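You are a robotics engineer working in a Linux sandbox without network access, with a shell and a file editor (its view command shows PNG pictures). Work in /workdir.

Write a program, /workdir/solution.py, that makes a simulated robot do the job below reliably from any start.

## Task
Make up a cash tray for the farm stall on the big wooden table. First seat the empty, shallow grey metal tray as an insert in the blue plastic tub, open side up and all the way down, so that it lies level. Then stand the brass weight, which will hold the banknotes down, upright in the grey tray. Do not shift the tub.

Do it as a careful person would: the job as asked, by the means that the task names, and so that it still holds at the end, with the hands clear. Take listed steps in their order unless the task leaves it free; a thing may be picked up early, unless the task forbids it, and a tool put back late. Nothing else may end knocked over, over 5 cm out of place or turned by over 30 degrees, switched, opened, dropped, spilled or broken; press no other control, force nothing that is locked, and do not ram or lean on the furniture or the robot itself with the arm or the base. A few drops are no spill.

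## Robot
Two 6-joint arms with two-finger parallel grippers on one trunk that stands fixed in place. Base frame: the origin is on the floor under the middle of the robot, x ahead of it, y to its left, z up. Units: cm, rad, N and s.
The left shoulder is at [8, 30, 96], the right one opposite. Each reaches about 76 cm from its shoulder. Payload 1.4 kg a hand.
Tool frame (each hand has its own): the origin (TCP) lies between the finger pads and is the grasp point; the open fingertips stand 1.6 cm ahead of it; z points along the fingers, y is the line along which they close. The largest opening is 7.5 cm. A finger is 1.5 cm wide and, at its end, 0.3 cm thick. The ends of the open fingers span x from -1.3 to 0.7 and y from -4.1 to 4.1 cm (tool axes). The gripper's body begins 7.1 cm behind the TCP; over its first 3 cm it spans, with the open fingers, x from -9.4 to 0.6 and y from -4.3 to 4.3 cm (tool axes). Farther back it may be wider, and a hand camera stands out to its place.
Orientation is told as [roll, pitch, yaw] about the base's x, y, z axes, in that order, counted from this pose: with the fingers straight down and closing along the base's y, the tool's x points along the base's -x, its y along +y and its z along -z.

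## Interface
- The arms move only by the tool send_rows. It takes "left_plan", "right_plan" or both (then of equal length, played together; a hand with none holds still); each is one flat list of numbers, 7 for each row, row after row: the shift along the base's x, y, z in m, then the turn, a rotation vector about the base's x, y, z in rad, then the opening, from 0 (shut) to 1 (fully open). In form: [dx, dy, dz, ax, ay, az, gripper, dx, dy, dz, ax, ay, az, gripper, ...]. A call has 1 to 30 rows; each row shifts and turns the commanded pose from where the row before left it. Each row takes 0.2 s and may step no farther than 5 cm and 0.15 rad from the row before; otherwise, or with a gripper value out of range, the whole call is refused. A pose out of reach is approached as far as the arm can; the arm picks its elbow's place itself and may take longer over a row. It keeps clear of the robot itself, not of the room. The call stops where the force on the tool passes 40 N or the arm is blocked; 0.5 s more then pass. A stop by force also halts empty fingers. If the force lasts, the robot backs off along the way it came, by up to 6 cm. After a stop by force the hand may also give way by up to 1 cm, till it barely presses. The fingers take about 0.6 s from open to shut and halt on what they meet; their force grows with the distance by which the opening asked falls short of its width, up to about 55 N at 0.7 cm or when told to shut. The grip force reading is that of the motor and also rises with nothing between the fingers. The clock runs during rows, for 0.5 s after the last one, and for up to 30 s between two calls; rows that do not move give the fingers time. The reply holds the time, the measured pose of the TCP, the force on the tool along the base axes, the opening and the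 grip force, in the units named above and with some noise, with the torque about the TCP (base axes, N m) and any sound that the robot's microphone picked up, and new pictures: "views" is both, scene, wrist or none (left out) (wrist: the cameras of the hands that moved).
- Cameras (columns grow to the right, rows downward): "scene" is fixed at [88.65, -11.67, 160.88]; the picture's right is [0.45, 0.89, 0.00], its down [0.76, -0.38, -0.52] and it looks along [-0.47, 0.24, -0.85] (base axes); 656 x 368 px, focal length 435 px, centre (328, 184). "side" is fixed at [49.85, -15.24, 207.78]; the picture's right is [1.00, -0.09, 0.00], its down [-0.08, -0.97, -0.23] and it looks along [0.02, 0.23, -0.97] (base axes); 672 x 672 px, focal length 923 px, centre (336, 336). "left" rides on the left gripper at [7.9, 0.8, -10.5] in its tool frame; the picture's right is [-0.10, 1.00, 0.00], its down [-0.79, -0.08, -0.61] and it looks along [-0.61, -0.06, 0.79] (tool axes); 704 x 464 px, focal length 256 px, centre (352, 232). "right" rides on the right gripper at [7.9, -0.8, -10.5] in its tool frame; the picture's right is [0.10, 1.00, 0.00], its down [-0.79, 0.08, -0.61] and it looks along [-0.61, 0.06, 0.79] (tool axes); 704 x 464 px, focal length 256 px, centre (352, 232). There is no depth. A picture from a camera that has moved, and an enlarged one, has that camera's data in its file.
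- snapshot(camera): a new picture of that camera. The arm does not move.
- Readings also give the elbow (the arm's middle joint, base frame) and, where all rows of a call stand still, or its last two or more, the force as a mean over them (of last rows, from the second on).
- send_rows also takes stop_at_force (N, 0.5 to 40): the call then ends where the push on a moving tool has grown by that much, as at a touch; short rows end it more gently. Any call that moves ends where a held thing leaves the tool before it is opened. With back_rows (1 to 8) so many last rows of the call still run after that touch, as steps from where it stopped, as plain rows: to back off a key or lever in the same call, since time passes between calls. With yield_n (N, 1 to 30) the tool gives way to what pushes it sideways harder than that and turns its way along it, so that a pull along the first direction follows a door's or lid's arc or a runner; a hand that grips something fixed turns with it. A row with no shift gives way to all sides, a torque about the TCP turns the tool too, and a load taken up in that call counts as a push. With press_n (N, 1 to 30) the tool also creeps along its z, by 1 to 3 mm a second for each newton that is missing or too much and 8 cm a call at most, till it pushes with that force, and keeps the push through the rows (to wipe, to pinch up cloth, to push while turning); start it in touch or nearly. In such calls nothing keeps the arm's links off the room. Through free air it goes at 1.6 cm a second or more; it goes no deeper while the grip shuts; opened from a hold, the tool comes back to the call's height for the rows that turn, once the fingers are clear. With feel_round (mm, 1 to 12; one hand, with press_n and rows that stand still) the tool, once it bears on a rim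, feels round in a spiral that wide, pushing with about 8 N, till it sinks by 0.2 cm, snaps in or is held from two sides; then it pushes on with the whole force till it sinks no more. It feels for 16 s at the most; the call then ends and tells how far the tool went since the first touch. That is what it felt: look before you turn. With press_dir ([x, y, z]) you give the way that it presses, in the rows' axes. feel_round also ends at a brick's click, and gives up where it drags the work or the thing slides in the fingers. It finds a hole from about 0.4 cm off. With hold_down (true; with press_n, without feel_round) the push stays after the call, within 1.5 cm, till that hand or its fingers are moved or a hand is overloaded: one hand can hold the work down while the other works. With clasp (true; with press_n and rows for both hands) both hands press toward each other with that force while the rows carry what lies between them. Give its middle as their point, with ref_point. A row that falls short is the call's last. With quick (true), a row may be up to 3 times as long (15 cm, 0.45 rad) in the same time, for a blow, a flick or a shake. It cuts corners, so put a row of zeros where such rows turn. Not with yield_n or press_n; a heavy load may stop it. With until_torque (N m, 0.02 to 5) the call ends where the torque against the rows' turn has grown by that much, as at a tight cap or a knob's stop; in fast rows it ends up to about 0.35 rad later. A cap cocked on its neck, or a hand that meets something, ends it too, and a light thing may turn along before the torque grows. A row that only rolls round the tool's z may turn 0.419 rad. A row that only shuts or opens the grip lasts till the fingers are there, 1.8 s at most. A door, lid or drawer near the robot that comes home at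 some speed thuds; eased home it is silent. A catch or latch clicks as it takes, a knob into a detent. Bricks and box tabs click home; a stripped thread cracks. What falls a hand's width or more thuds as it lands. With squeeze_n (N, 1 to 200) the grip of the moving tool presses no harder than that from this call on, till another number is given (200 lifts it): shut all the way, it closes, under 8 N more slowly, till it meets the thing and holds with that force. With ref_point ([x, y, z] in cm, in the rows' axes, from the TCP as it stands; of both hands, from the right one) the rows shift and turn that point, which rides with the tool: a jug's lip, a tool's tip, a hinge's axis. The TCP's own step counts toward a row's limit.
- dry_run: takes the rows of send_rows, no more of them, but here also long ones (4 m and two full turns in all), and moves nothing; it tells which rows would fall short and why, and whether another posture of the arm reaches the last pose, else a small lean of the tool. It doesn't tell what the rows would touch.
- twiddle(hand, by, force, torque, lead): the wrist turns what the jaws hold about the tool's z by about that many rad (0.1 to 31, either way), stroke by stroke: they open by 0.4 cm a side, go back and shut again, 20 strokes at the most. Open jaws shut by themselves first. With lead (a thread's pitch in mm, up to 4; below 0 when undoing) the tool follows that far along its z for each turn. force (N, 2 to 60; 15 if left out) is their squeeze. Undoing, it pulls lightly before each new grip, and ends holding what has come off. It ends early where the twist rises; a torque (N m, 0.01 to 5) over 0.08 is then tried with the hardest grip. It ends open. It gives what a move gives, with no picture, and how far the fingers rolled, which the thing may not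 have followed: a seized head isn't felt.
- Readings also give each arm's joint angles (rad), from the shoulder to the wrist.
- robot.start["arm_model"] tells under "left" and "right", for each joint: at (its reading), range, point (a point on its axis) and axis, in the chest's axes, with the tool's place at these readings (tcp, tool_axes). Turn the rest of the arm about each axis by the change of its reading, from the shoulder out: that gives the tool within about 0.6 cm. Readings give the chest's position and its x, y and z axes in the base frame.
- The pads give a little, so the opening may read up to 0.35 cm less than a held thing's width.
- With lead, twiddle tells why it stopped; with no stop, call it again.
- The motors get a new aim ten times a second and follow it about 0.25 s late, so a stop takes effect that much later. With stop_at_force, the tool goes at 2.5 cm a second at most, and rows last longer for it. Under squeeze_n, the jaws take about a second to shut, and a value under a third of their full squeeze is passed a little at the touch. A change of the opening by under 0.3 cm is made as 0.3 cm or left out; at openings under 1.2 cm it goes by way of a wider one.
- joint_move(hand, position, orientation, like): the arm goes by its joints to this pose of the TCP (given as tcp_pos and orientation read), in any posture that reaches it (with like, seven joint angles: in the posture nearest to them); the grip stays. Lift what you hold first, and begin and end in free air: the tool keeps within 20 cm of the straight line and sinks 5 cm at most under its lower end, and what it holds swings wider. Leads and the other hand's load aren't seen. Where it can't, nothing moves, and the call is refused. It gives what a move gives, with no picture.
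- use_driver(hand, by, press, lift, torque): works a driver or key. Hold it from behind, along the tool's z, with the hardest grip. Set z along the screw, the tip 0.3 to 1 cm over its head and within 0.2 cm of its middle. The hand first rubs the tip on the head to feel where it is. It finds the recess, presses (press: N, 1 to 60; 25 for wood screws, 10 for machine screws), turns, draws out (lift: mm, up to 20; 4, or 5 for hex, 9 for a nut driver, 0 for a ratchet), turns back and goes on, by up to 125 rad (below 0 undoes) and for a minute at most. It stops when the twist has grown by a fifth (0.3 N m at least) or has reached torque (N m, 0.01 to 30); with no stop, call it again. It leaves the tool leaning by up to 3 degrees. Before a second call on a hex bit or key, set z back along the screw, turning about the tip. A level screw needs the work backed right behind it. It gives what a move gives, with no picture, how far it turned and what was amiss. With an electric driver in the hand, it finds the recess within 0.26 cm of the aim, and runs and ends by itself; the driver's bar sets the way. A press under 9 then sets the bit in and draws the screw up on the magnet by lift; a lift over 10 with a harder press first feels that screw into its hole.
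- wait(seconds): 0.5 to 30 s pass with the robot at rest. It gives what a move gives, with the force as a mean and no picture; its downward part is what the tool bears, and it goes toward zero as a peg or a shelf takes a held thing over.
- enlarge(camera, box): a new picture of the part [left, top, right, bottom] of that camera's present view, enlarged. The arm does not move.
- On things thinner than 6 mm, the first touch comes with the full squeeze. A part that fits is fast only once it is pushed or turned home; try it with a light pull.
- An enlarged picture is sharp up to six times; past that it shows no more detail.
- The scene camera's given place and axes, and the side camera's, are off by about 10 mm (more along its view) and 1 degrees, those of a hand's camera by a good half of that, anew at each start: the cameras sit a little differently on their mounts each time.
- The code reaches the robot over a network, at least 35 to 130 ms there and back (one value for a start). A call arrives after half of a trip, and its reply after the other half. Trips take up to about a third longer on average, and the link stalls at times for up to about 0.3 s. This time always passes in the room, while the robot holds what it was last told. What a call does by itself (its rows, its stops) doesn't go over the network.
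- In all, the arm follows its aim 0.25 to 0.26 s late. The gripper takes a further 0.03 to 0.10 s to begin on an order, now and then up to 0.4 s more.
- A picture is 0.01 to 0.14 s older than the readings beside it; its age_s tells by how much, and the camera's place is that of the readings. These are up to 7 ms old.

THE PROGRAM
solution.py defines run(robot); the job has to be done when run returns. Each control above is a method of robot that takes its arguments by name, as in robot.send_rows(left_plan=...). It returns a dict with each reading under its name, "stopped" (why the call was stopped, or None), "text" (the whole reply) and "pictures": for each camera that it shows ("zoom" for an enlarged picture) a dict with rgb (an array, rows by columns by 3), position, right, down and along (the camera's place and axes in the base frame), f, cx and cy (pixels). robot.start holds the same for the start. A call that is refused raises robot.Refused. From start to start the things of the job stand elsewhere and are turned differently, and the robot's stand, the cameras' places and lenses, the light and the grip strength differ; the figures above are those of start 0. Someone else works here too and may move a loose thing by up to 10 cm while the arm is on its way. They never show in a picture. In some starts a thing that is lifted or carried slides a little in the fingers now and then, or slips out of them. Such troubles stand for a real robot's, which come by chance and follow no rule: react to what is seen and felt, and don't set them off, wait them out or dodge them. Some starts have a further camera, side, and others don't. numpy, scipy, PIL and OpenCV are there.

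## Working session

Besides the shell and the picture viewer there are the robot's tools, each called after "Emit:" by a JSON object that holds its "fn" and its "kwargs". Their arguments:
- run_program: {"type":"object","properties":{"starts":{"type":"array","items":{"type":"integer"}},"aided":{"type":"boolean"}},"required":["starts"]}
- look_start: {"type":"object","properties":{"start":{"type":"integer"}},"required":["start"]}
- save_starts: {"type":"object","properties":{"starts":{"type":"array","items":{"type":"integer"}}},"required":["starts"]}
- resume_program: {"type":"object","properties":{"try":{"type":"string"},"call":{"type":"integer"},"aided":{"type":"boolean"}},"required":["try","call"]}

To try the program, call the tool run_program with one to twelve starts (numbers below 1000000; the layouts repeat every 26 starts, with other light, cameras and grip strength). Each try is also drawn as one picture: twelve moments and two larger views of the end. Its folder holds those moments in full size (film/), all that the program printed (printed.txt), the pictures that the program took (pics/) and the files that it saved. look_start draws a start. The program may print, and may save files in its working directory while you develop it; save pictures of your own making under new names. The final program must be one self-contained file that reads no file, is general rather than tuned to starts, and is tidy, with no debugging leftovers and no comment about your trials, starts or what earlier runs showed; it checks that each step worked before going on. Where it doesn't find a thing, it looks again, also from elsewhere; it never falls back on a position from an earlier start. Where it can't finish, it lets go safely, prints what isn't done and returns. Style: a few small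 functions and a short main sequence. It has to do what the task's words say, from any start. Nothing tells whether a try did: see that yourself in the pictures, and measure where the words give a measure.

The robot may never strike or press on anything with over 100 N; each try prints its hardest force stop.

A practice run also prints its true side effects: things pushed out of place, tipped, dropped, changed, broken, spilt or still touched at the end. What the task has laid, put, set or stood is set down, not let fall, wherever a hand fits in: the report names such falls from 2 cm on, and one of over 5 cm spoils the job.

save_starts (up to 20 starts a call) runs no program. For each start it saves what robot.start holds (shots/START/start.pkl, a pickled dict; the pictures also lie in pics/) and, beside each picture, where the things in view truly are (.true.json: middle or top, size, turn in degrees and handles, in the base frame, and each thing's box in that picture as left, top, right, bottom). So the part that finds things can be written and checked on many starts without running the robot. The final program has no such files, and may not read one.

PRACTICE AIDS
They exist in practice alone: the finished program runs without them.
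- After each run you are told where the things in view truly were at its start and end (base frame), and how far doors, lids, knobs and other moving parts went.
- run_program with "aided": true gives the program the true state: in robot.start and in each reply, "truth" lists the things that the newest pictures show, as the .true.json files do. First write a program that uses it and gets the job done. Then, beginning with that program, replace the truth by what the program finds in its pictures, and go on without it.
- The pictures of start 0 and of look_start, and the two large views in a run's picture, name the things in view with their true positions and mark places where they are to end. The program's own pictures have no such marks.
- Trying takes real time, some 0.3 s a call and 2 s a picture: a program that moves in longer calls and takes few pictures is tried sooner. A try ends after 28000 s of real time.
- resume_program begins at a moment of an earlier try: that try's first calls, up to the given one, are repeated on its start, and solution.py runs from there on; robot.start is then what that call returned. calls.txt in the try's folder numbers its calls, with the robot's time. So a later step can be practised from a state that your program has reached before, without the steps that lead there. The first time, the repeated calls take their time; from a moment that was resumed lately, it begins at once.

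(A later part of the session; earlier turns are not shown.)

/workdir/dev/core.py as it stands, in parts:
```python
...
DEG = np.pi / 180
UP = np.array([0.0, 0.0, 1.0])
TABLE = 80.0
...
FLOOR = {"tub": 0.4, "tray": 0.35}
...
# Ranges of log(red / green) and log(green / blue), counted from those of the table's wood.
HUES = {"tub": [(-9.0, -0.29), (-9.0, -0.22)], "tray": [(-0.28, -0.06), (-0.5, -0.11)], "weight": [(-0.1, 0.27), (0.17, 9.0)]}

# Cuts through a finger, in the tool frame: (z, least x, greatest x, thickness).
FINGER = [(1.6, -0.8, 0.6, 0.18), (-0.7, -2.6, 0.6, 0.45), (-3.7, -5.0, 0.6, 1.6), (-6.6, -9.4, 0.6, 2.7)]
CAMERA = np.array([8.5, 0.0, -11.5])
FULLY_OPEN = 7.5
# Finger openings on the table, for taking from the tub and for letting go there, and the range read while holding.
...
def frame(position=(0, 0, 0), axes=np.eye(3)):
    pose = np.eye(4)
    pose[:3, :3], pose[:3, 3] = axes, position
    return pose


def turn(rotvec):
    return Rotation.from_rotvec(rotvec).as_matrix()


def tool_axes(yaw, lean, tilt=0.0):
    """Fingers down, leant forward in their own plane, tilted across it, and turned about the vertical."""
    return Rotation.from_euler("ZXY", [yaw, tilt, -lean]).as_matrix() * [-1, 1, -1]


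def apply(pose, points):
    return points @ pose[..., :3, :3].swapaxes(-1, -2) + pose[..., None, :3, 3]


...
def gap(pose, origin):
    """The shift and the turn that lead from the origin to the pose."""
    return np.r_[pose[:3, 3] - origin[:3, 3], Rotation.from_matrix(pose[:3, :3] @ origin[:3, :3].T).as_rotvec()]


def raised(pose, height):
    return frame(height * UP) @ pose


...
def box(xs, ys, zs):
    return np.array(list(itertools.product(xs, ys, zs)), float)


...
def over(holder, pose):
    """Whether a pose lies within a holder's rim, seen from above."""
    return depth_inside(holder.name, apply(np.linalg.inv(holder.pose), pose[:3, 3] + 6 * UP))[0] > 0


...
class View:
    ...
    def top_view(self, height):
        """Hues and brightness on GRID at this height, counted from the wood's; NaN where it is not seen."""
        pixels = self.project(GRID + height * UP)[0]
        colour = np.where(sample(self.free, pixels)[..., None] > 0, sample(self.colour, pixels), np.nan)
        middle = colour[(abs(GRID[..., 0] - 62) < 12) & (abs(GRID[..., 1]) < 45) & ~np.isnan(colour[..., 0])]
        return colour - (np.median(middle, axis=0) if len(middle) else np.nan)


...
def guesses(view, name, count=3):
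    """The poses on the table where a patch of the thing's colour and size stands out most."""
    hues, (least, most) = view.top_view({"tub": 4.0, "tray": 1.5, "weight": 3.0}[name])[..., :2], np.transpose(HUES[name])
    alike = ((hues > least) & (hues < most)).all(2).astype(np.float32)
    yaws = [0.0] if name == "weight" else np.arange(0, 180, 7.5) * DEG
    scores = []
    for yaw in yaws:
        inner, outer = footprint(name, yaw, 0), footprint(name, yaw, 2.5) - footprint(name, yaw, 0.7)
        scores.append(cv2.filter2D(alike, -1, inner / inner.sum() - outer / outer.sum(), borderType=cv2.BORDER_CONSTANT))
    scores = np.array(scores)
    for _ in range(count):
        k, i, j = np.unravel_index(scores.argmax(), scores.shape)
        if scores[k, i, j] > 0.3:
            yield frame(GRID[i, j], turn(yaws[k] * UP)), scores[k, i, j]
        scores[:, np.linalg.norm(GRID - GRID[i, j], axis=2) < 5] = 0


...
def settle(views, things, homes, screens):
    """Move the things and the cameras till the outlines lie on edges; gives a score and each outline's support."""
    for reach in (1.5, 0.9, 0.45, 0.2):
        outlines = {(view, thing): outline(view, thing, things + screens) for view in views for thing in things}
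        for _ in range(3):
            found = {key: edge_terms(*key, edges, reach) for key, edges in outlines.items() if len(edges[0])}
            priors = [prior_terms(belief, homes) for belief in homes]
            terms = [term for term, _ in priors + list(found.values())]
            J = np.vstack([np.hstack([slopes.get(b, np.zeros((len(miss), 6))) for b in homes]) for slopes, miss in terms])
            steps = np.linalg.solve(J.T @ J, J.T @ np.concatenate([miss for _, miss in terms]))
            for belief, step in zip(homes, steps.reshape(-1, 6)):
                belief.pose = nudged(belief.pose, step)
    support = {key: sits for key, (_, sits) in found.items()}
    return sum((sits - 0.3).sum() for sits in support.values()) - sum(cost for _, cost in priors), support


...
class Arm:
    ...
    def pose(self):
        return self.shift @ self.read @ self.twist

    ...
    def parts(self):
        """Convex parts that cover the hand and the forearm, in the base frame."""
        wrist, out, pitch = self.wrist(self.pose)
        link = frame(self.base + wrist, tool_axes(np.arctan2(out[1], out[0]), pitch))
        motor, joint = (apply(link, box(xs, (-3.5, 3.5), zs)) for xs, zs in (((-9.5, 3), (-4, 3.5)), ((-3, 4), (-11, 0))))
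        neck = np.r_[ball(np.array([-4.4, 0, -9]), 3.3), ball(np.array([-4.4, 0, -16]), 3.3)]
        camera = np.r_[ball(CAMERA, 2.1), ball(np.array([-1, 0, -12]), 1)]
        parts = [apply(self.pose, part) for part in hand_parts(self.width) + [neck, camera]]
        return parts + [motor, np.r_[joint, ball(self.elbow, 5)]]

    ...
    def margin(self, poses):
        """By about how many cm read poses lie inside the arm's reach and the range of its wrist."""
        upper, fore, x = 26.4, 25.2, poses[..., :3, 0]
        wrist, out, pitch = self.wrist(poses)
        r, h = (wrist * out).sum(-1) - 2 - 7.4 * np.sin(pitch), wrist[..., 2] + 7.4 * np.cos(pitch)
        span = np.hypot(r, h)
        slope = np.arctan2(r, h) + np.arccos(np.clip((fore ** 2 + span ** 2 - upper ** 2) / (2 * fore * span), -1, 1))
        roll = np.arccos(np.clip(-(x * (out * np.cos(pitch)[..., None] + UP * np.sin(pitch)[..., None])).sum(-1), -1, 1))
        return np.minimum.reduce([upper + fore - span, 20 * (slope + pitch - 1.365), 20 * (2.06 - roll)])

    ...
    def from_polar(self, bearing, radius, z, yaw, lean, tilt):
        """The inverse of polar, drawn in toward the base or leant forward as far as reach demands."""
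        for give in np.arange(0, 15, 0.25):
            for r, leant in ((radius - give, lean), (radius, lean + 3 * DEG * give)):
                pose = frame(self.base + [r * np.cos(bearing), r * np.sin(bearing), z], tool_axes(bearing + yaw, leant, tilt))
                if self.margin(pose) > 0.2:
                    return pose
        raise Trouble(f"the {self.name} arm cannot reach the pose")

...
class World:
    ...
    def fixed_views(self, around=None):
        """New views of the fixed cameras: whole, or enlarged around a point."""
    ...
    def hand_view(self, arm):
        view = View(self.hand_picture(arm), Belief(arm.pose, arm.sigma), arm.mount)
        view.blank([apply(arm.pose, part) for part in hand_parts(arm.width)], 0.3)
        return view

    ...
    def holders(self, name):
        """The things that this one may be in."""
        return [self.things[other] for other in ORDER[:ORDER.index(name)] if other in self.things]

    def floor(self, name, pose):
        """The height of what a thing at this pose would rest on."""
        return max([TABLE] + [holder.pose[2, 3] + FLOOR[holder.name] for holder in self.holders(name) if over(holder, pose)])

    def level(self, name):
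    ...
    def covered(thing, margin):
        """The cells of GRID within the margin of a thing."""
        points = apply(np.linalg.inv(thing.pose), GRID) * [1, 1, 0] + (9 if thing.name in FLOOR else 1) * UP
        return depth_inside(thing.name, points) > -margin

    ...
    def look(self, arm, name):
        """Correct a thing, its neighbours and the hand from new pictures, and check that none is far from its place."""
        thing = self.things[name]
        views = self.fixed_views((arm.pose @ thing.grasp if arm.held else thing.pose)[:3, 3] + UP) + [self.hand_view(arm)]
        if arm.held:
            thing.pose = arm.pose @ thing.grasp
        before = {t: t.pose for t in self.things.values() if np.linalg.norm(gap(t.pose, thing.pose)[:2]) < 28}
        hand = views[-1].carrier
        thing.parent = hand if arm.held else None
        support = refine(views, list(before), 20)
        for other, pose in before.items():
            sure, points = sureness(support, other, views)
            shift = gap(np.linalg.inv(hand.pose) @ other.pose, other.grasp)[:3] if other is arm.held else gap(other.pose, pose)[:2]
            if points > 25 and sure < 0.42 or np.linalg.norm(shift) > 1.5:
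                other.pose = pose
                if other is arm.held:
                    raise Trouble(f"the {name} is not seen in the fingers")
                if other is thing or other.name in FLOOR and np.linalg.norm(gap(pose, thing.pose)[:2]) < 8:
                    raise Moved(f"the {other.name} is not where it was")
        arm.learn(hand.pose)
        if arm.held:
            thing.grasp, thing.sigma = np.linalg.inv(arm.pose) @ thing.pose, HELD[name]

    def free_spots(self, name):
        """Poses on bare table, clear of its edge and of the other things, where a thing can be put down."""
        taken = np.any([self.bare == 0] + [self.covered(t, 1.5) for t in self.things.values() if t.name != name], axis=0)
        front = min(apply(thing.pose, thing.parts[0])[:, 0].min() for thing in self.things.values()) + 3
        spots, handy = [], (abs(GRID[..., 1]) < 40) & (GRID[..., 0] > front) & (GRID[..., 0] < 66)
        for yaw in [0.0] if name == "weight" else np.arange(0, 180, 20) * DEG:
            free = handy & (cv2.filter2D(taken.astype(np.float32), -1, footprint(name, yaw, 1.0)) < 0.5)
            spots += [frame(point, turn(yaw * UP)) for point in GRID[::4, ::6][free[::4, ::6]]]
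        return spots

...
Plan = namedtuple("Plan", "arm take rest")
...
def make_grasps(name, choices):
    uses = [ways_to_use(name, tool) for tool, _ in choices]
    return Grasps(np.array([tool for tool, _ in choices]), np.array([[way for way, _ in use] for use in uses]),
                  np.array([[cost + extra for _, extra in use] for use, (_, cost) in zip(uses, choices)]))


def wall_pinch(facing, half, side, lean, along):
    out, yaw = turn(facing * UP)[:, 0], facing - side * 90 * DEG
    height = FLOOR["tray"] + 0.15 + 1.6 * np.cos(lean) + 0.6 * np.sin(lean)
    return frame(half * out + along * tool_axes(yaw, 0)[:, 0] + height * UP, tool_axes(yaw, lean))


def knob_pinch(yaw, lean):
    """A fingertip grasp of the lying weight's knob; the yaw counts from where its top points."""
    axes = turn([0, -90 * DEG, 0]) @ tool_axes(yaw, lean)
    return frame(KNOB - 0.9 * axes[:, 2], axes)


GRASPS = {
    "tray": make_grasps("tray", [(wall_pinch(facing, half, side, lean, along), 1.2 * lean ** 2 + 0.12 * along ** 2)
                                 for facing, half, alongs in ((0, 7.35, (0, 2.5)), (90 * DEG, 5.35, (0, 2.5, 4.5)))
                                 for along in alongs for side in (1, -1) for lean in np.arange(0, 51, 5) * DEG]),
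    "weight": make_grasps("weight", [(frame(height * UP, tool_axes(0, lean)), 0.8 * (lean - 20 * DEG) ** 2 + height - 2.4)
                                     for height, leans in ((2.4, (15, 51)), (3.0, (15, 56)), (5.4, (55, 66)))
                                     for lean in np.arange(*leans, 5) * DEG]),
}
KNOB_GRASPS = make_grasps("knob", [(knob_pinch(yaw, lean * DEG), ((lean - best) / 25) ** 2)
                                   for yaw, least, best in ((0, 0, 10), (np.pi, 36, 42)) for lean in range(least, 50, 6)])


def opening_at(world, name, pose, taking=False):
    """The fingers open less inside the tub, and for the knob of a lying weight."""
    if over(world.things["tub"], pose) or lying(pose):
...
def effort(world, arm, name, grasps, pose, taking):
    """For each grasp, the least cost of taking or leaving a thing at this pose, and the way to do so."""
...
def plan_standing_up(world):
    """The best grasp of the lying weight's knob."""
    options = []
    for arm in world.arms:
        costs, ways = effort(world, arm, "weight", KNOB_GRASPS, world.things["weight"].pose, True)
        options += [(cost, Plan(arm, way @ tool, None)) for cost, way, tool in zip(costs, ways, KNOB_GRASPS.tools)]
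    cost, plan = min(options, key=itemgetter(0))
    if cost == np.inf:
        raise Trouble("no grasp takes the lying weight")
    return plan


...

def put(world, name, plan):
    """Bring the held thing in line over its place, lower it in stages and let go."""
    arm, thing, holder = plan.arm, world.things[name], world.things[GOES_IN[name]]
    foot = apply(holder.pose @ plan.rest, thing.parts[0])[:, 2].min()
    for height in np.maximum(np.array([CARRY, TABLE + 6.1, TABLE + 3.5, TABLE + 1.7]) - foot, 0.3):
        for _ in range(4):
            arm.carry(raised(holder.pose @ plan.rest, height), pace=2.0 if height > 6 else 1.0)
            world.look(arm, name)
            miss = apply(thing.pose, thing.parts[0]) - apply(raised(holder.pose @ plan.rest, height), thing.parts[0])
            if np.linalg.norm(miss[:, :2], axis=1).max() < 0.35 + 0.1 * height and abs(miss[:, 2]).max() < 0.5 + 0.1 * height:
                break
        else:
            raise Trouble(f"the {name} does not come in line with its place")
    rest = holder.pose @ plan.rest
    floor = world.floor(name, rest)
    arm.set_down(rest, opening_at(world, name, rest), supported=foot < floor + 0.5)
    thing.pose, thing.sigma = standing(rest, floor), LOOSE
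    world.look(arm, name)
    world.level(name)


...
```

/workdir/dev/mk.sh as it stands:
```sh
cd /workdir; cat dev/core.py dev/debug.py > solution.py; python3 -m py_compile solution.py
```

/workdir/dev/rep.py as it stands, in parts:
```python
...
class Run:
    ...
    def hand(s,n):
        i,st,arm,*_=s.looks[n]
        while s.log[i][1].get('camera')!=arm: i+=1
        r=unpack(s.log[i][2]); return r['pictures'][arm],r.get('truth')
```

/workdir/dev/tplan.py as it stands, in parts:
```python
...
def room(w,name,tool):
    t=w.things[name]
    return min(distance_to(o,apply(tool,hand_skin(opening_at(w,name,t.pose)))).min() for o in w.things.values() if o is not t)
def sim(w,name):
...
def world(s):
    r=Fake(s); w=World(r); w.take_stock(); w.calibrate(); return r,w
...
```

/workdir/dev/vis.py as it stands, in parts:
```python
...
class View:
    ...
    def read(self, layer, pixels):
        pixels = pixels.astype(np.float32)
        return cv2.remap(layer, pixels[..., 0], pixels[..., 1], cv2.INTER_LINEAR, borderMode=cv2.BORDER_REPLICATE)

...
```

```bash
cd /workdir; python - <<'E'
p='dev/core.py'; s=open(p).read()
def rep(a,b,n=1):
    global s
    assert s.count(a)==n,(a,s.count(a)); s=s.replace(a,b)
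rep('''HUES = {"tub": [(-9.0, -0.29), (-9.0, -0.22)], "tray": [(-0.28, -0.06), (-0.5, -0.11)], "weight": [(-0.1, 0.27), (0.17, 9.0)]}
''','''HUES = {
    "tub": [(-9.0, -0.29), (-9.0, -0.22)],
    "tray": [(-0.28, -0.06), (-0.5, -0.11)],
    "weight": [(-0.1, 0.27), (0.17, 9.0)],
}
''')
rep('''    hues, (least, most) = view.top_view({"tub": 4.0, "tray": 1.5, "weight": 3.0}[name])[..., :2], np.transpose(HUES[name])
''','''    hues = view.top_view({"tub": 4.0, "tray": 1.5, "weight": 3.0}[name])[..., :2]
    least, most = np.transpose(HUES[name])
''')
rep('''        scores.append(cv2.filter2D(alike, -1, inner / inner.sum() - outer / outer.sum(), borderType=cv2.BORDER_CONSTANT))
''','''        kernel = inner / inner.sum() - outer / outer.sum()
        scores.append(cv2.filter2D(alike, -1, kernel, borderType=cv2.BORDER_CONSTANT))
''')
rep('''            J = np.vstack([np.hstack([slopes.get(b, np.zeros((len(miss), 6))) for b in homes]) for slopes, miss in terms])
''','''            J = np.block([[slopes.get(belief, np.zeros((len(miss), 6))) for belief in homes] for slopes, miss in terms])
''')
rep('''        motor, joint = (apply(link, box(xs, (-3.5, 3.5), zs)) for xs, zs in (((-9.5, 3), (-4, 3.5)), ((-3, 4), (-11, 0))))
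''','''        motor = apply(link, box((-9.5, 3), (-3.5, 3.5), (-4, 3.5)))
        joint = apply(link, box((-3, 4), (-3.5, 3.5), (-11, 0)))
''')
rep('''        roll = np.arccos(np.clip(-(x * (out * np.cos(pitch)[..., None] + UP * np.sin(pitch)[..., None])).sum(-1), -1, 1))
''','''        ahead = out * np.cos(pitch)[..., None] + UP * np.sin(pitch)[..., None]
        roll = np.arccos(np.clip(-(x * ahead).sum(-1), -1, 1))
''')
rep('''                pose = frame(self.base + [r * np.cos(bearing), r * np.sin(bearing), z], tool_axes(bearing + yaw, leant, tilt))
''','''                pose = frame(self.base + turn(bearing * UP) @ [r, 0, z], tool_axes(bearing + yaw, leant, tilt))
''')
rep('''        return max([TABLE] + [holder.pose[2, 3] + FLOOR[holder.name] for holder in self.holders(name) if over(holder, pose)])
''','''        floors = [holder.pose[2, 3] + FLOOR[holder.name] for holder in self.holders(name) if over(holder, pose)]
        return max(floors, default=TABLE)
''')
rep('''        views = self.fixed_views((arm.pose @ thing.grasp if arm.held else thing.pose)[:3, 3] + UP) + [self.hand_view(arm)]
''','''        expected = arm.pose @ thing.grasp if arm.held else thing.pose
        views = self.fixed_views(expected[:3, 3] + UP) + [self.hand_view(arm)]
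''')
rep('''            shift = gap(np.linalg.inv(hand.pose) @ other.pose, other.grasp)[:3] if other is arm.held else gap(other.pose, pose)[:2]
''','''            if other is arm.held:
                shift = gap(np.linalg.inv(hand.pose) @ other.pose, other.grasp)[:3]
            else:
                shift = gap(other.pose, pose)[:2]
''')
rep('''        taken = np.any([self.bare == 0] + [self.covered(t, 1.5) for t in self.things.values() if t.name != name], axis=0)
''','''        covered = [self.covered(thing, 1.5) for thing in self.things.values() if thing.name != name]
        taken = np.any([self.bare == 0] + covered, axis=0)
''')
rep('''GRASPS = {
    "tray": make_grasps("tray", [(wall_pinch(facing, half, side, lean, along), 1.2 * lean ** 2 + 0.12 * along ** 2)
                                 for facing, half, alongs in ((0, 7.35, (0, 2.5)), (90 * DEG, 5.35, (0, 2.5, 4.5)))
                                 for along in alongs for side in (1, -1) for lean in np.arange(0, 51, 5) * DEG]),
    "weight": make_grasps("weight", [(frame(height * UP, tool_axes(0, lean)), 0.8 * (lean - 20 * DEG) ** 2 + height - 2.4)
                                     for height, leans in ((2.4, (15, 51)), (3.0, (15, 56)), (5.4, (55, 66)))
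                                     for lean in np.arange(*leans, 5) * DEG]),
}
KNOB_GRASPS = make_grasps("knob", [(knob_pinch(yaw, lean * DEG), ((lean - best) / 25) ** 2)
                                   for yaw, least, best in ((0, 0, 10), (np.pi, 36, 42)) for lean in range(least, 50, 6)])
''','''GRASPS = {
    "tray": make_grasps("tray", [
        (wall_pinch(facing, half, side, lean, along), 1.2 * lean ** 2 + 0.12 * along ** 2)
        for facing, half, alongs in ((0, 7.35, (0, 2.5)), (90 * DEG, 5.35, (0, 2.5, 4.5)))
        for along in alongs for side in (1, -1) for lean in np.arange(0, 51, 5) * DEG]),
    "weight": make_grasps("weight", [
        (frame(height * UP, tool_axes(0, lean)), 0.8 * (lean - 20 * DEG) ** 2 + height - 2.4)
        for height, leans in ((2.4, (15, 51)), (3.0, (15, 56)), (5.4, (55, 66)))
        for lean in np.arange(*leans, 5) * DEG]),
    "knob": make_grasps("knob", [
        (knob_pinch(yaw, lean * DEG), ((lean - best) / 25) ** 2)
        for yaw, least, best in ((0, 0, 10), (np.pi, 36, 42)) for lean in range(least, 50, 6)]),
}
''')
rep('''        costs, ways = effort(world, arm, "weight", KNOB_GRASPS, world.things["weight"].pose, True)
        options += [(cost, Plan(arm, way @ tool, None)) for cost, way, tool in zip(costs, ways, KNOB_GRASPS.tools)]
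''','''        costs, ways = effort(world, arm, "weight", GRASPS["knob"], world.things["weight"].pose, True)
        options += [(cost, Plan(arm, take, None)) for cost, take in zip(costs, ways @ GRASPS["knob"].tools)]
''')
rep('''            miss = apply(thing.pose, thing.parts[0]) - apply(raised(holder.pose @ plan.rest, height), thing.parts[0])
            if np.linalg.norm(miss[:, :2], axis=1).max() < 0.35 + 0.1 * height and abs(miss[:, 2]).max() < 0.5 + 0.1 * height:
                break
''','''            if in_line(thing, raised(holder.pose @ plan.rest, height), slack=0.1 * height):
                break
''')
rep('''def put(world, name, plan):
''','''def in_line(thing, pose, slack):
    """Whether every part of a thing is close to where it would be at this pose."""
    miss = apply(thing.pose, thing.parts[0]) - apply(pose, thing.parts[0])
    return np.linalg.norm(miss[:, :2], axis=1).max() < 0.35 + slack and abs(miss[:, 2]).max() < 0.5 + slack


def put(world, name, plan):
''')
open(p,'w').write(s)
E
awk 'length>120{print FILENAME": "FNR": "length}' dev/core.py; sed -i 's/hand_skin(opening_at(w,name,t.pose))/hand_skin(opening_at(w,name,t.pose))/' dev/tplan.py; OMP_NUM_THREADS=1 python dev/tplan.py | cut -c1-200; sh dev/mk.sh; cat dev/mk.sh dev/sum.sh; python -c "import pyflakes" 
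```

```text
0 {'tub': [0.7, -0.1], 'tray': [0.8, -0.2], 'weight': [0.8, 0.3]}
    tray left r=46.5 yaw=-82 lean=35 m=6.5 room=7.9 -> left r=56.4 yaw=-14 lean=35 m=6.2 room=0.7 at [63. 14.] tcp [-7.4  0.   2.2] (0.1s,0.1s)
    weight right r=64.0 yaw=-6 lean=50 m=4.9 room=7.0 -> right r=56.8 yaw=-4 lean=50 m=12.0 room=3.6 at [56. -3.] tcp [0.  0.  2.4] (1.2s,0.7s)
    weight left r=59.9 yaw=9 lean=45 m=6.9 room=2.2 -> left r=58.6 yaw=-15 lean=45 m=7.8 room=2.0 at [63. 14.] tcp [0.  0.  2.4] (0.2s,0.1s)
1 {'tub': [-0.9, 1.2], 'tray': [-0.7, 1.0], 'weight': [-1.0, 1.4]}
    tray left r=52.6 yaw=-12 lean=25 m=6.0 room=10.6 -> left r=52.5 yaw=-10 lean=25 m=6.0 room=0.9 at [56. 10.] tcp [-7.4  0.   2.2] (0.1s,0.1s)
    weight left r=57.7 yaw=-4 lean=40 m=7.3 room=3.8 -> left r=54.2 yaw=-11 lean=40 m=10.4 room=2.5 at [56. 10.] tcp [0.  0.  2.4] (0.2s,0.1s)
2 {'tub': [-0.5, -0.5], 'tray': [-0.5, -0.8], 'weight': [-0.4, -0.4]}
    tray left r=59.9 yaw=-10 lean=40 m=5.0 room=8.2 -> left r=41.9 yaw=-66 lean=40 m=14.4 room=11.0 at [52. 21.] tcp [0.  5.4 2.1] (7.7s,2.8s)
    tray left r=44.7 yaw=12 lean=45 m=21.7 room=15.7 -> left r=55.6 yaw=56 lean=45 m=4.6 room=0.4 at [59. -1.] tcp [7.4 0.  2.1] (0.1s,0.0s)
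    weight right r=42.6 yaw=69 lean=45 m=13.5 room=7.8 -> right r=60.7 yaw=-5 lean=45 m=6.1 room=2.0 at [59. -1.] tcp [0.  0.  2.4] (0.2s,0.1s)
3 {'tub': [-0.1, 0.3], 'tray': [0.0, 0.2], 'weight': [-0.1, 0.4]}
    tray left r=51.9 yaw=-38 lean=25 m=5.5 room=7.4 -> left r=51.3 yaw=11 lean=25 m=7.3 room=8.5 at [56. 36.] tcp [-7.4  0.   2.2] (3.1s,1.2s)
    tray left r=50.5 yaw=-5 lean=35 m=12.4 room=22.8 -> left r=53.0 yaw=58 lean=35 m=4.7 room=0.7 at [59.  4.] tcp [7.4 0.  2.2] (0.1s,0.0s)
    weight right r=49.8 yaw=-16 lean=50 m=18.3 room=12.7 -> right r=62.9 yaw=-3 lean=50 m=5.9 room=1.4 at [59.  4.] tcp [0.  0.  2.4] (0.2s,0.1s)
4 {'tub': [-0.8, -0.2], 'tray': [-0.7, -0.7], 'weight': [-1.0, -0.2]}
    tray left r=54.3 yaw=37 lean=35 m=6.5 room=15.7 -> left r=57.2 yaw=29 lean=35 m=4.4 room=0.7 at [64. 12.] tcp [7.4 0.  2.2] (0.1s,0.0s)
    weight right r=52.1 yaw=16 lean=40 m=12.3 room=18.0 -> right r=59.1 yaw=12 lean=40 m=5.7 room=2.2 at [60. -6.] tcp [0.  0.  2.4] (0.7s,0.4s)
    weight left r=64.9 yaw=10 lean=50 m=3.8 room=1.4 -> left r=61.1 yaw=29 lean=50 m=5.7 room=1.4 at [64. 12.] tcp [0.  0.  2.4] (0.1s,0.1s)
5 {'tub': [-0.7, 0.5], 'tray': [-0.4, 0.4], 'weight': [-0.7, 0.9]}
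    tray left r=52.0 yaw=-0 lean=25 m=6.7 room=23.4 -> left r=52.2 yaw=6 lean=25 m=6.4 room=0.9 at [54.  6.] tcp [7.4 0.  2.2] (0.1s,0.1s)
    weight right r=44.7 yaw=-2 lean=40 m=20.0 room=10.6 -> right r=59.4 yaw=-8 lean=40 m=5.4 room=1.2 at [54.  6.] tcp [0.  0.  2.4] (0.2s,0.1s)
6 {'tub': [-0.6, 0.0], 'tray': [-0.7, -0.2], 'weight': [-0.4, -0.1]}
    tray left r=52.9 yaw=21 lean=35 m=9.3 room=12.3 -> left r=56.4 yaw=16 lean=35 m=6.1 room=0.7 at [61.  9.] tcp [7.4 0.  2.2] (0.1s,0.0s)
    weight left r=61.6 yaw=0 lean=45 m=5.5 room=9.5 -> left r=58.9 yaw=17 lean=45 m=7.4 room=2.0 at [61.  9.] tcp [0.  0.  2.4] (0.2s,0.1s)
7 {'tub': [-0.6, 0.0], 'tray': [-0.2, -0.0], 'weight': [-0.5, 0.3]}
    tray left r=44.1 yaw=-7 lean=40 m=20.6 room=19.5 -> left r=54.5 yaw=55 lean=40 m=4.8 room=0.6 at [59. -0.] tcp [7.4 0.  2.1] (0.1s,0.1s)
    weight right r=50.8 yaw=-35 lean=45 m=13.4 room=2.7 -> right r=60.3 yaw=-7 lean=45 m=6.5 room=2.0 at [59. -0.] tcp [0.  0.  2.4] (0.2s,0.1s)
8 {'tub': [0.8, -0.0], 'tray': [0.9, -0.1], 'weight': [0.8, 0.2]}
    tray left r=45.9 yaw=-31 lean=20 m=9.9 room=2.7 -> left r=50.0 yaw=-74 lean=20 m=5.4 room=0.6 at [60. 10.] tcp [-7.4  0.   2.2] (0.1s,0.1s)
    weight left r=61.9 yaw=-2 lean=45 m=5.1 room=9.9 -> left r=57.3 yaw=14 lean=45 m=9.2 room=1.5 at [60. 10.] tcp [0.  0.  2.4] (0.2s,0.1s)
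9 {'tub': [-1.4, -0.4], 'tray': [-1.3, -0.5], 'weight': [-1.4, -0.0]}
    tray left r=48.6 yaw=-12 lean=25 m=9.8 room=5.5 -> left r=49.5 yaw=-61 lean=25 m=5.6 room=0.9 at [55.  2.] tcp [-7.4  0.   2.2] (0.1s,0.1s)
    weight right r=49.7 yaw=29 lean=40 m=13.6 room=13.5 -> right r=58.3 yaw=22 lean=40 m=5.6 room=1.5 at [55.  2.] tcp [0.  0.  2.4] (0.3s,0.1s)
10 {'tub': [-0.6, -0.1], 'tray': [-0.6, -0.3], 'weight': [-0.5, -0.1]}
    tray left r=47.7 yaw=-31 lean=25 m=9.9 room=5.7 -> left r=52.1 yaw=-36 lean=25 m=5.2 room=0.9 at [58.  7.] tcp [-7.4  0.   2.2] (0.1s,0.1s)
    weight right r=51.2 yaw=47 lean=45 m=10.8 room=2.9 -> right r=62.3 yaw=0 lean=45 m=4.7 room=1.2 at [57.  6.] tcp [0.  0.  2.4] (0.2s,0.1s)
11 {'tub': [0.7, 0.3], 'tray': [0.8, 0.1], 'weight': [0.9, 0.1]}
    tray left r=53.1 yaw=35 lean=35 m=7.9 room=17.6 -> left r=57.0 yaw=4 lean=35 m=6.0 room=14.8 at [60.  9.] tcp [7.4 0.  2.2] (2.2s,1.0s)
    tray right r=61.6 yaw=-41 lean=45 m=2.0 room=1.1 -> right r=54.9 yaw=-10 lean=45 m=11.9 room=0.4 at [ 60. -12.] tcp [-7.4  0.   2.1] (2.1s,0.0s)
    weight right r=53.3 yaw=-4 lean=35 m=9.6 room=8.1 -> right r=56.6 yaw=-11 lean=35 m=6.1 room=3.1 at [ 60. -12.] tcp [0.  0.  2.4] (0.2s,0.1s)
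12 {'tub': [0.1, 1.5], 'tray': [-0.2, 1.3], 'weight': [0.4, 0.9]}
    tray left r=51.6 yaw=-43 lean=30 m=6.8 room=15.9 -> left r=53.0 yaw=30 lean=30 m=6.7 room=1.7 at [52.  9.] tcp [0.  5.4 2.2] (5.6s,2.1s)
    tray right r=54.9 yaw=45 lean=35 m=4.9 room=2.4 -> right r=49.9 yaw=54 lean=35 m=8.2 room=0.7 at [ 59. -11.] tcp [7.4 0.  2.2] (0.1s,0.1s)
    weight right r=48.5 yaw=23 lean=35 m=13.4 room=6.6 -> right r=56.1 yaw=29 lean=35 m=5.4 room=1.9 at [ 59. -11.] tcp [0.  0.  2.4] (0.2s,0.1s)
cd /workdir; cat dev/core.py dev/debug.py > solution.py; python3 -m py_compile solution.py
for d in "$@"; do echo "== $d"; grep -E "PLAN|PRINT|grip|Trace|Error|END" $d/out.txt | cut -c1-150; doneTraceback (most recent call last):
  File "<string>", line 1, in <module>
    import pyflakes
ModuleNotFoundError: No module named 'pyflakes'
```

Emit:
{"fn": "run_program", "kwargs": {"starts": [38,56,57,58,59,60,61,62,63,78,79,80], "aided": true}}

```text
start 38: the program ran to its end; ended at 281 s after 235 calls; force stops 0; side effects: none; picture: runs/015_start38/film.png
truly, at the start (base frame, cm): nut catch tray middle [60.9, 20.0, 81.0], turned 33.0 degrees; blue tray top [57.8, -11.9, 80.4], turned 168.0 degrees; 500 gram weight middle [54.1, -30.2, 83.0], turned 66.0 degrees; plastic tub middle [57.8, -11.9, 82.7], turned 168.0 degrees
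truly, at the end (base frame, cm): nut catch tray middle [58.4, -12.1, 81.4], turned 78.0 degrees; blue tray top [57.8, -11.9, 80.4], turned 168.0 degrees; 500 gram weight middle [57.7, -12.2, 83.8], turned 66.0 degrees
the tray is not where it was; looking again
the tray is in the tub
the weight is in the tray

start 56: the program ran to its end; ended at 304 s after 292 calls; force stops 0; side effects: none; picture: runs/015_start56/film.png
truly, at the start (base frame, cm): nut catch tray middle [64.0, 44.7, 81.0], turned -123.0 degrees; blue tray top [64.9, 12.5, 80.4], turned 108.0 degrees; 500 gram weight middle [58.6, -22.7, 83.0], turned 117.0 degrees
truly, at the end (base frame, cm): nut catch tray middle [65.5, 12.0, 81.4], turned -162.0 degrees; blue tray top [65.1, 12.5, 80.4], turned 108.0 degrees; 500 gram weight middle [65.4, 12.1, 83.8], turned 164.0 degrees
the tray is not where it was; looking again
the tray is in the tub
the weight slipped out of the fingers; looking again
the weight is in the tray

start 57: the program ran to its end; ended at 197 s after 173 calls; force stops 0; side effects: none; picture: runs/015_start57/film.png
truly, at the start (base frame, cm): nut catch tray middle [58.2, 38.5, 81.0], turned 18.0 degrees; blue tray top [54.4, 5.7, 80.4], turned -103.0 degrees; 500 gram weight middle [50.2, -20.4, 83.0], turned -30.0 degrees; plastic tub middle [54.4, 5.7, 82.7], turned -103.0 degrees
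truly, at the end (base frame, cm): nut catch tray middle [54.3, 5.2, 81.4], turned -13.0 degrees; blue tray top [54.4, 5.7, 80.4], turned -103.0 degrees; 500 gram weight middle [54.0, 3.5, 83.8], turned -26.0 degrees
the tray is in the tub
the weight is not where it was; looking again
the weight is in the tray

start 58: the program ran to its end; ended at 212 s after 203 calls; force stops 0; side effects: none; picture: runs/015_start58/film.png
truly, at the start (base frame, cm): nut catch tray middle [62.6, 32.5, 81.0], turned 30.0 degrees; blue tray top [61.5, 9.5, 80.4], turned -89.0 degrees; 500 gram weight middle [47.3, -16.0, 83.0], turned 11.0 degrees; plastic tub middle [61.5, 9.5, 82.7], turned -89.0 degrees
truly, at the end (base frame, cm): nut catch tray middle [61.9, 9.1, 81.4], turned 1.0 degrees; blue tray top [61.7, 9.5, 80.4], turned -89.0 degrees; 500 gram weight middle [62.0, 9.2, 83.8], turned 57.0 degrees
the tray slipped out of the fingers; looking again
the tray is in the tub
the weight is in the tray

start 59: the program ran to its end; ended at 267 s after 240 calls; force stops 0; side effects: none; picture: runs/015_start59/film.png
truly, at the start (base frame, cm): nut catch tray middle [49.9, 26.4, 81.0], turned -2.0 degrees; blue tray top [58.8, 0.2, 80.4], turned -61.0 degrees; 500 gram weight middle [56.4, -20.8, 83.0], turned 81.0 degrees; plastic tub middle [58.8, 0.2, 82.7], turned -61.0 degrees
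truly, at the end (base frame, cm): nut catch tray middle [59.1, -0.3, 81.4], turned 29.0 degrees; blue tray top [58.8, 0.2, 80.4], turned -61.0 degrees; 500 gram weight middle [59.1, -0.6, 83.8], turned 134.0 degrees
the tray is not where it was; looking again
the tray is in the tub
the weight is not seen in the fingers; looking again
the weight is in the tray

start 60: the program ran to its end; ended at 225 s after 216 calls; force stops 0; side effects: none; picture: runs/015_start60/film.png
truly, at the start (base frame, cm): nut catch tray middle [55.2, 31.4, 81.0], turned 143.0 degrees; blue tray top [58.1, 10.3, 80.4], turned -6.0 degrees; 500 gram weight middle [48.5, -14.4, 83.0], turned -120.0 degrees; plastic tub middle [58.1, 10.3, 82.7], turned -6.0 degrees
truly, at the end (base frame, cm): nut catch tray middle [58.8, 10.1, 81.4], turned 84.0 degrees; blue tray top [58.1, 10.3, 80.4], turned -6.0 degrees; 500 gram weight middle [59.0, 10.1, 83.8], turned -80.0 degrees
the tray is not where it was; looking again
the tray slipped out of the fingers; looking again
the tray is in the tub
the weight is in the tray

start 61: the program ran to its end; ended at 562 s after 482 calls; force stops 0; side effects: weight tipped; 500 gram weight was let fall 4 cm into its place; picture: runs/015_start61/film.png
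truly, at the start (base frame, cm): nut catch tray middle [57.7, 26.0, 81.0], turned 155.0 degrees; blue tray top [55.4, 2.6, 80.4], turned 176.0 degrees; 500 gram weight middle [56.7, -23.7, 83.0], turned -128.0 degrees; plastic tub middle [55.4, 2.6, 82.7], turned 176.0 degrees
truly, at the end (base frame, cm): nut catch tray middle [55.9, 2.6, 81.4], turned 86.0 degrees; blue tray top [55.4, 2.6, 80.4], turned 176.0 degrees; 500 gram weight middle [53.8, -19.2, 82.1], turned 180.0 degrees
the tray is in the tub
the weight slipped out of the fingers; looking again
the weight slipped out of the fingers; looking again
the weight slipped out of the fingers; looking again
the weight slipped out of the fingers; looking again
the weight slipped out of the fingers; looking again
the weight slipped out of the fingers; looking again
the weight slipped out of the fingers; looking again
the weight slipped out of the fingers; looking again
the weight slipped out of the fingers; looking again
the weight slipped out of the fingers; looking again
the weight slipped out of the fingers; looking again
the weight could not be set in the tray (the weight slipped out of the fingers); not done: the weight in the tray

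start 62: the program ran to its end; ended at 312 s after 278 calls; force stops 0; side effects: none; picture: runs/015_start62/film.png
truly, at the start (base frame, cm): nut catch tray middle [58.5, 30.0, 81.0], turned 142.0 degrees; blue tray top [57.9, 6.8, 80.4], turned 24.0 degrees; 500 gram weight middle [53.0, -8.4, 83.0], turned -8.0 degrees; plastic tub middle [57.9, 6.8, 82.7], turned 24.0 degrees
truly, at the end (base frame, cm): nut catch tray middle [59.9, 4.3, 81.4], turned 114.0 degrees; blue tray top [59.3, 3.9, 80.4], turned 24.0 degrees; 500 gram weight middle [58.7, 3.8, 83.8], turned -45.0 degrees
the tray slipped out of the fingers; looking again
the tray slipped out of the fingers; looking again
the tray slipped out of the fingers; looking again
the tray is in the tub
the weight is in the tray

start 63: the program ran to its end; ended at 261 s after 237 calls; force stops 0; side effects: none; picture: runs/015_start63/film.png
truly, at the start (base frame, cm): nut catch tray middle [61.0, 15.4, 81.0], turned -154.0 degrees; blue tray top [58.8, -12.7, 80.4], turned 92.0 degrees; 500 gram weight middle [57.8, -37.7, 83.0], turned -55.0 degrees; plastic tub middle [58.8, -12.7, 82.7], turned 92.0 degrees
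truly, at the end (base frame, cm): nut catch tray middle [59.1, -13.6, 81.4], turned -178.0 degrees; blue tray top [58.8, -12.7, 80.4], turned 92.0 degrees; 500 gram weight middle [59.2, -13.6, 83.8], turned 38.0 degrees
the tray is in the tub
the weight slipped out of the fingers; looking again
the weight is in the tray

start 78: the program ran to its end; ended at 335 s after 307 calls; force stops 0; side effects: none; picture: runs/015_start78/film.png
truly, at the start (base frame, cm): nut catch tray middle [58.9, 34.2, 81.0], turned 101.0 degrees; blue tray top [61.4, 13.9, 80.4], turned 54.0 degrees; 500 gram weight middle [66.1, -10.8, 83.0], turned -161.0 degrees; plastic tub middle [61.4, 13.9, 82.7], turned 54.0 degrees
truly, at the end (base frame, cm): nut catch tray middle [62.0, 14.4, 81.4], turned 144.0 degrees; blue tray top [61.4, 13.9, 80.4], turned 54.0 degrees; 500 gram weight middle [61.5, 14.5, 83.8], turned -155.0 degrees
the tray is not where it was; looking again
the tray is in the tub
the weight is in the tray

start 79: the program ran to its end; ended at 175 s after 164 calls; force stops 0; side effects: none; picture: runs/015_start79/film.png
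truly, at the start (base frame, cm): nut catch tray middle [59.8, 42.0, 81.0], turned 174.0 degrees; blue tray top [56.7, 7.8, 80.4], turned -129.0 degrees; 500 gram weight middle [48.1, -11.9, 83.0], turned -130.0 degrees; plastic tub middle [56.7, 7.8, 82.7], turned -129.0 degrees; empty jar middle [83.0, -26.0, 85.7], turned 90.0 degrees; empty jar middle [83.0, -37.0, 85.7], turned 90.0 degrees
truly, at the end (base frame, cm): nut catch tray middle [57.4, 8.2, 81.4], turned 141.0 degrees; blue tray top [56.7, 7.8, 80.4], turned -129.0 degrees; 500 gram weight middle [56.9, 8.2, 83.8], turned -114.0 degrees
the tray is in the tub
the weight is in the tray

start 80: the program ran to its end; ended at 285 s after 253 calls; force stops 0; side effects: none; picture: runs/015_start80/film.png
truly, at the start (base frame, cm): nut catch tray middle [67.6, 28.7, 81.0], turned 73.0 degrees; blue tray top [59.6, 0.0, 80.4], turned -60.0 degrees; 500 gram weight middle [47.6, -18.8, 83.0], turned 108.0 degrees; plastic tub middle [59.6, 0.0, 82.7], turned -60.0 degrees
truly, at the end (base frame, cm): nut catch tray middle [59.9, -0.5, 81.4], turned -150.0 degrees; blue tray top [59.6, 0.0, 80.4], turned -60.0 degrees; 500 gram weight middle [60.0, -0.4, 83.8], turned 131.0 degrees
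the tray is not where it was; looking again
the tray is in the tub
the weight is in the tray
```

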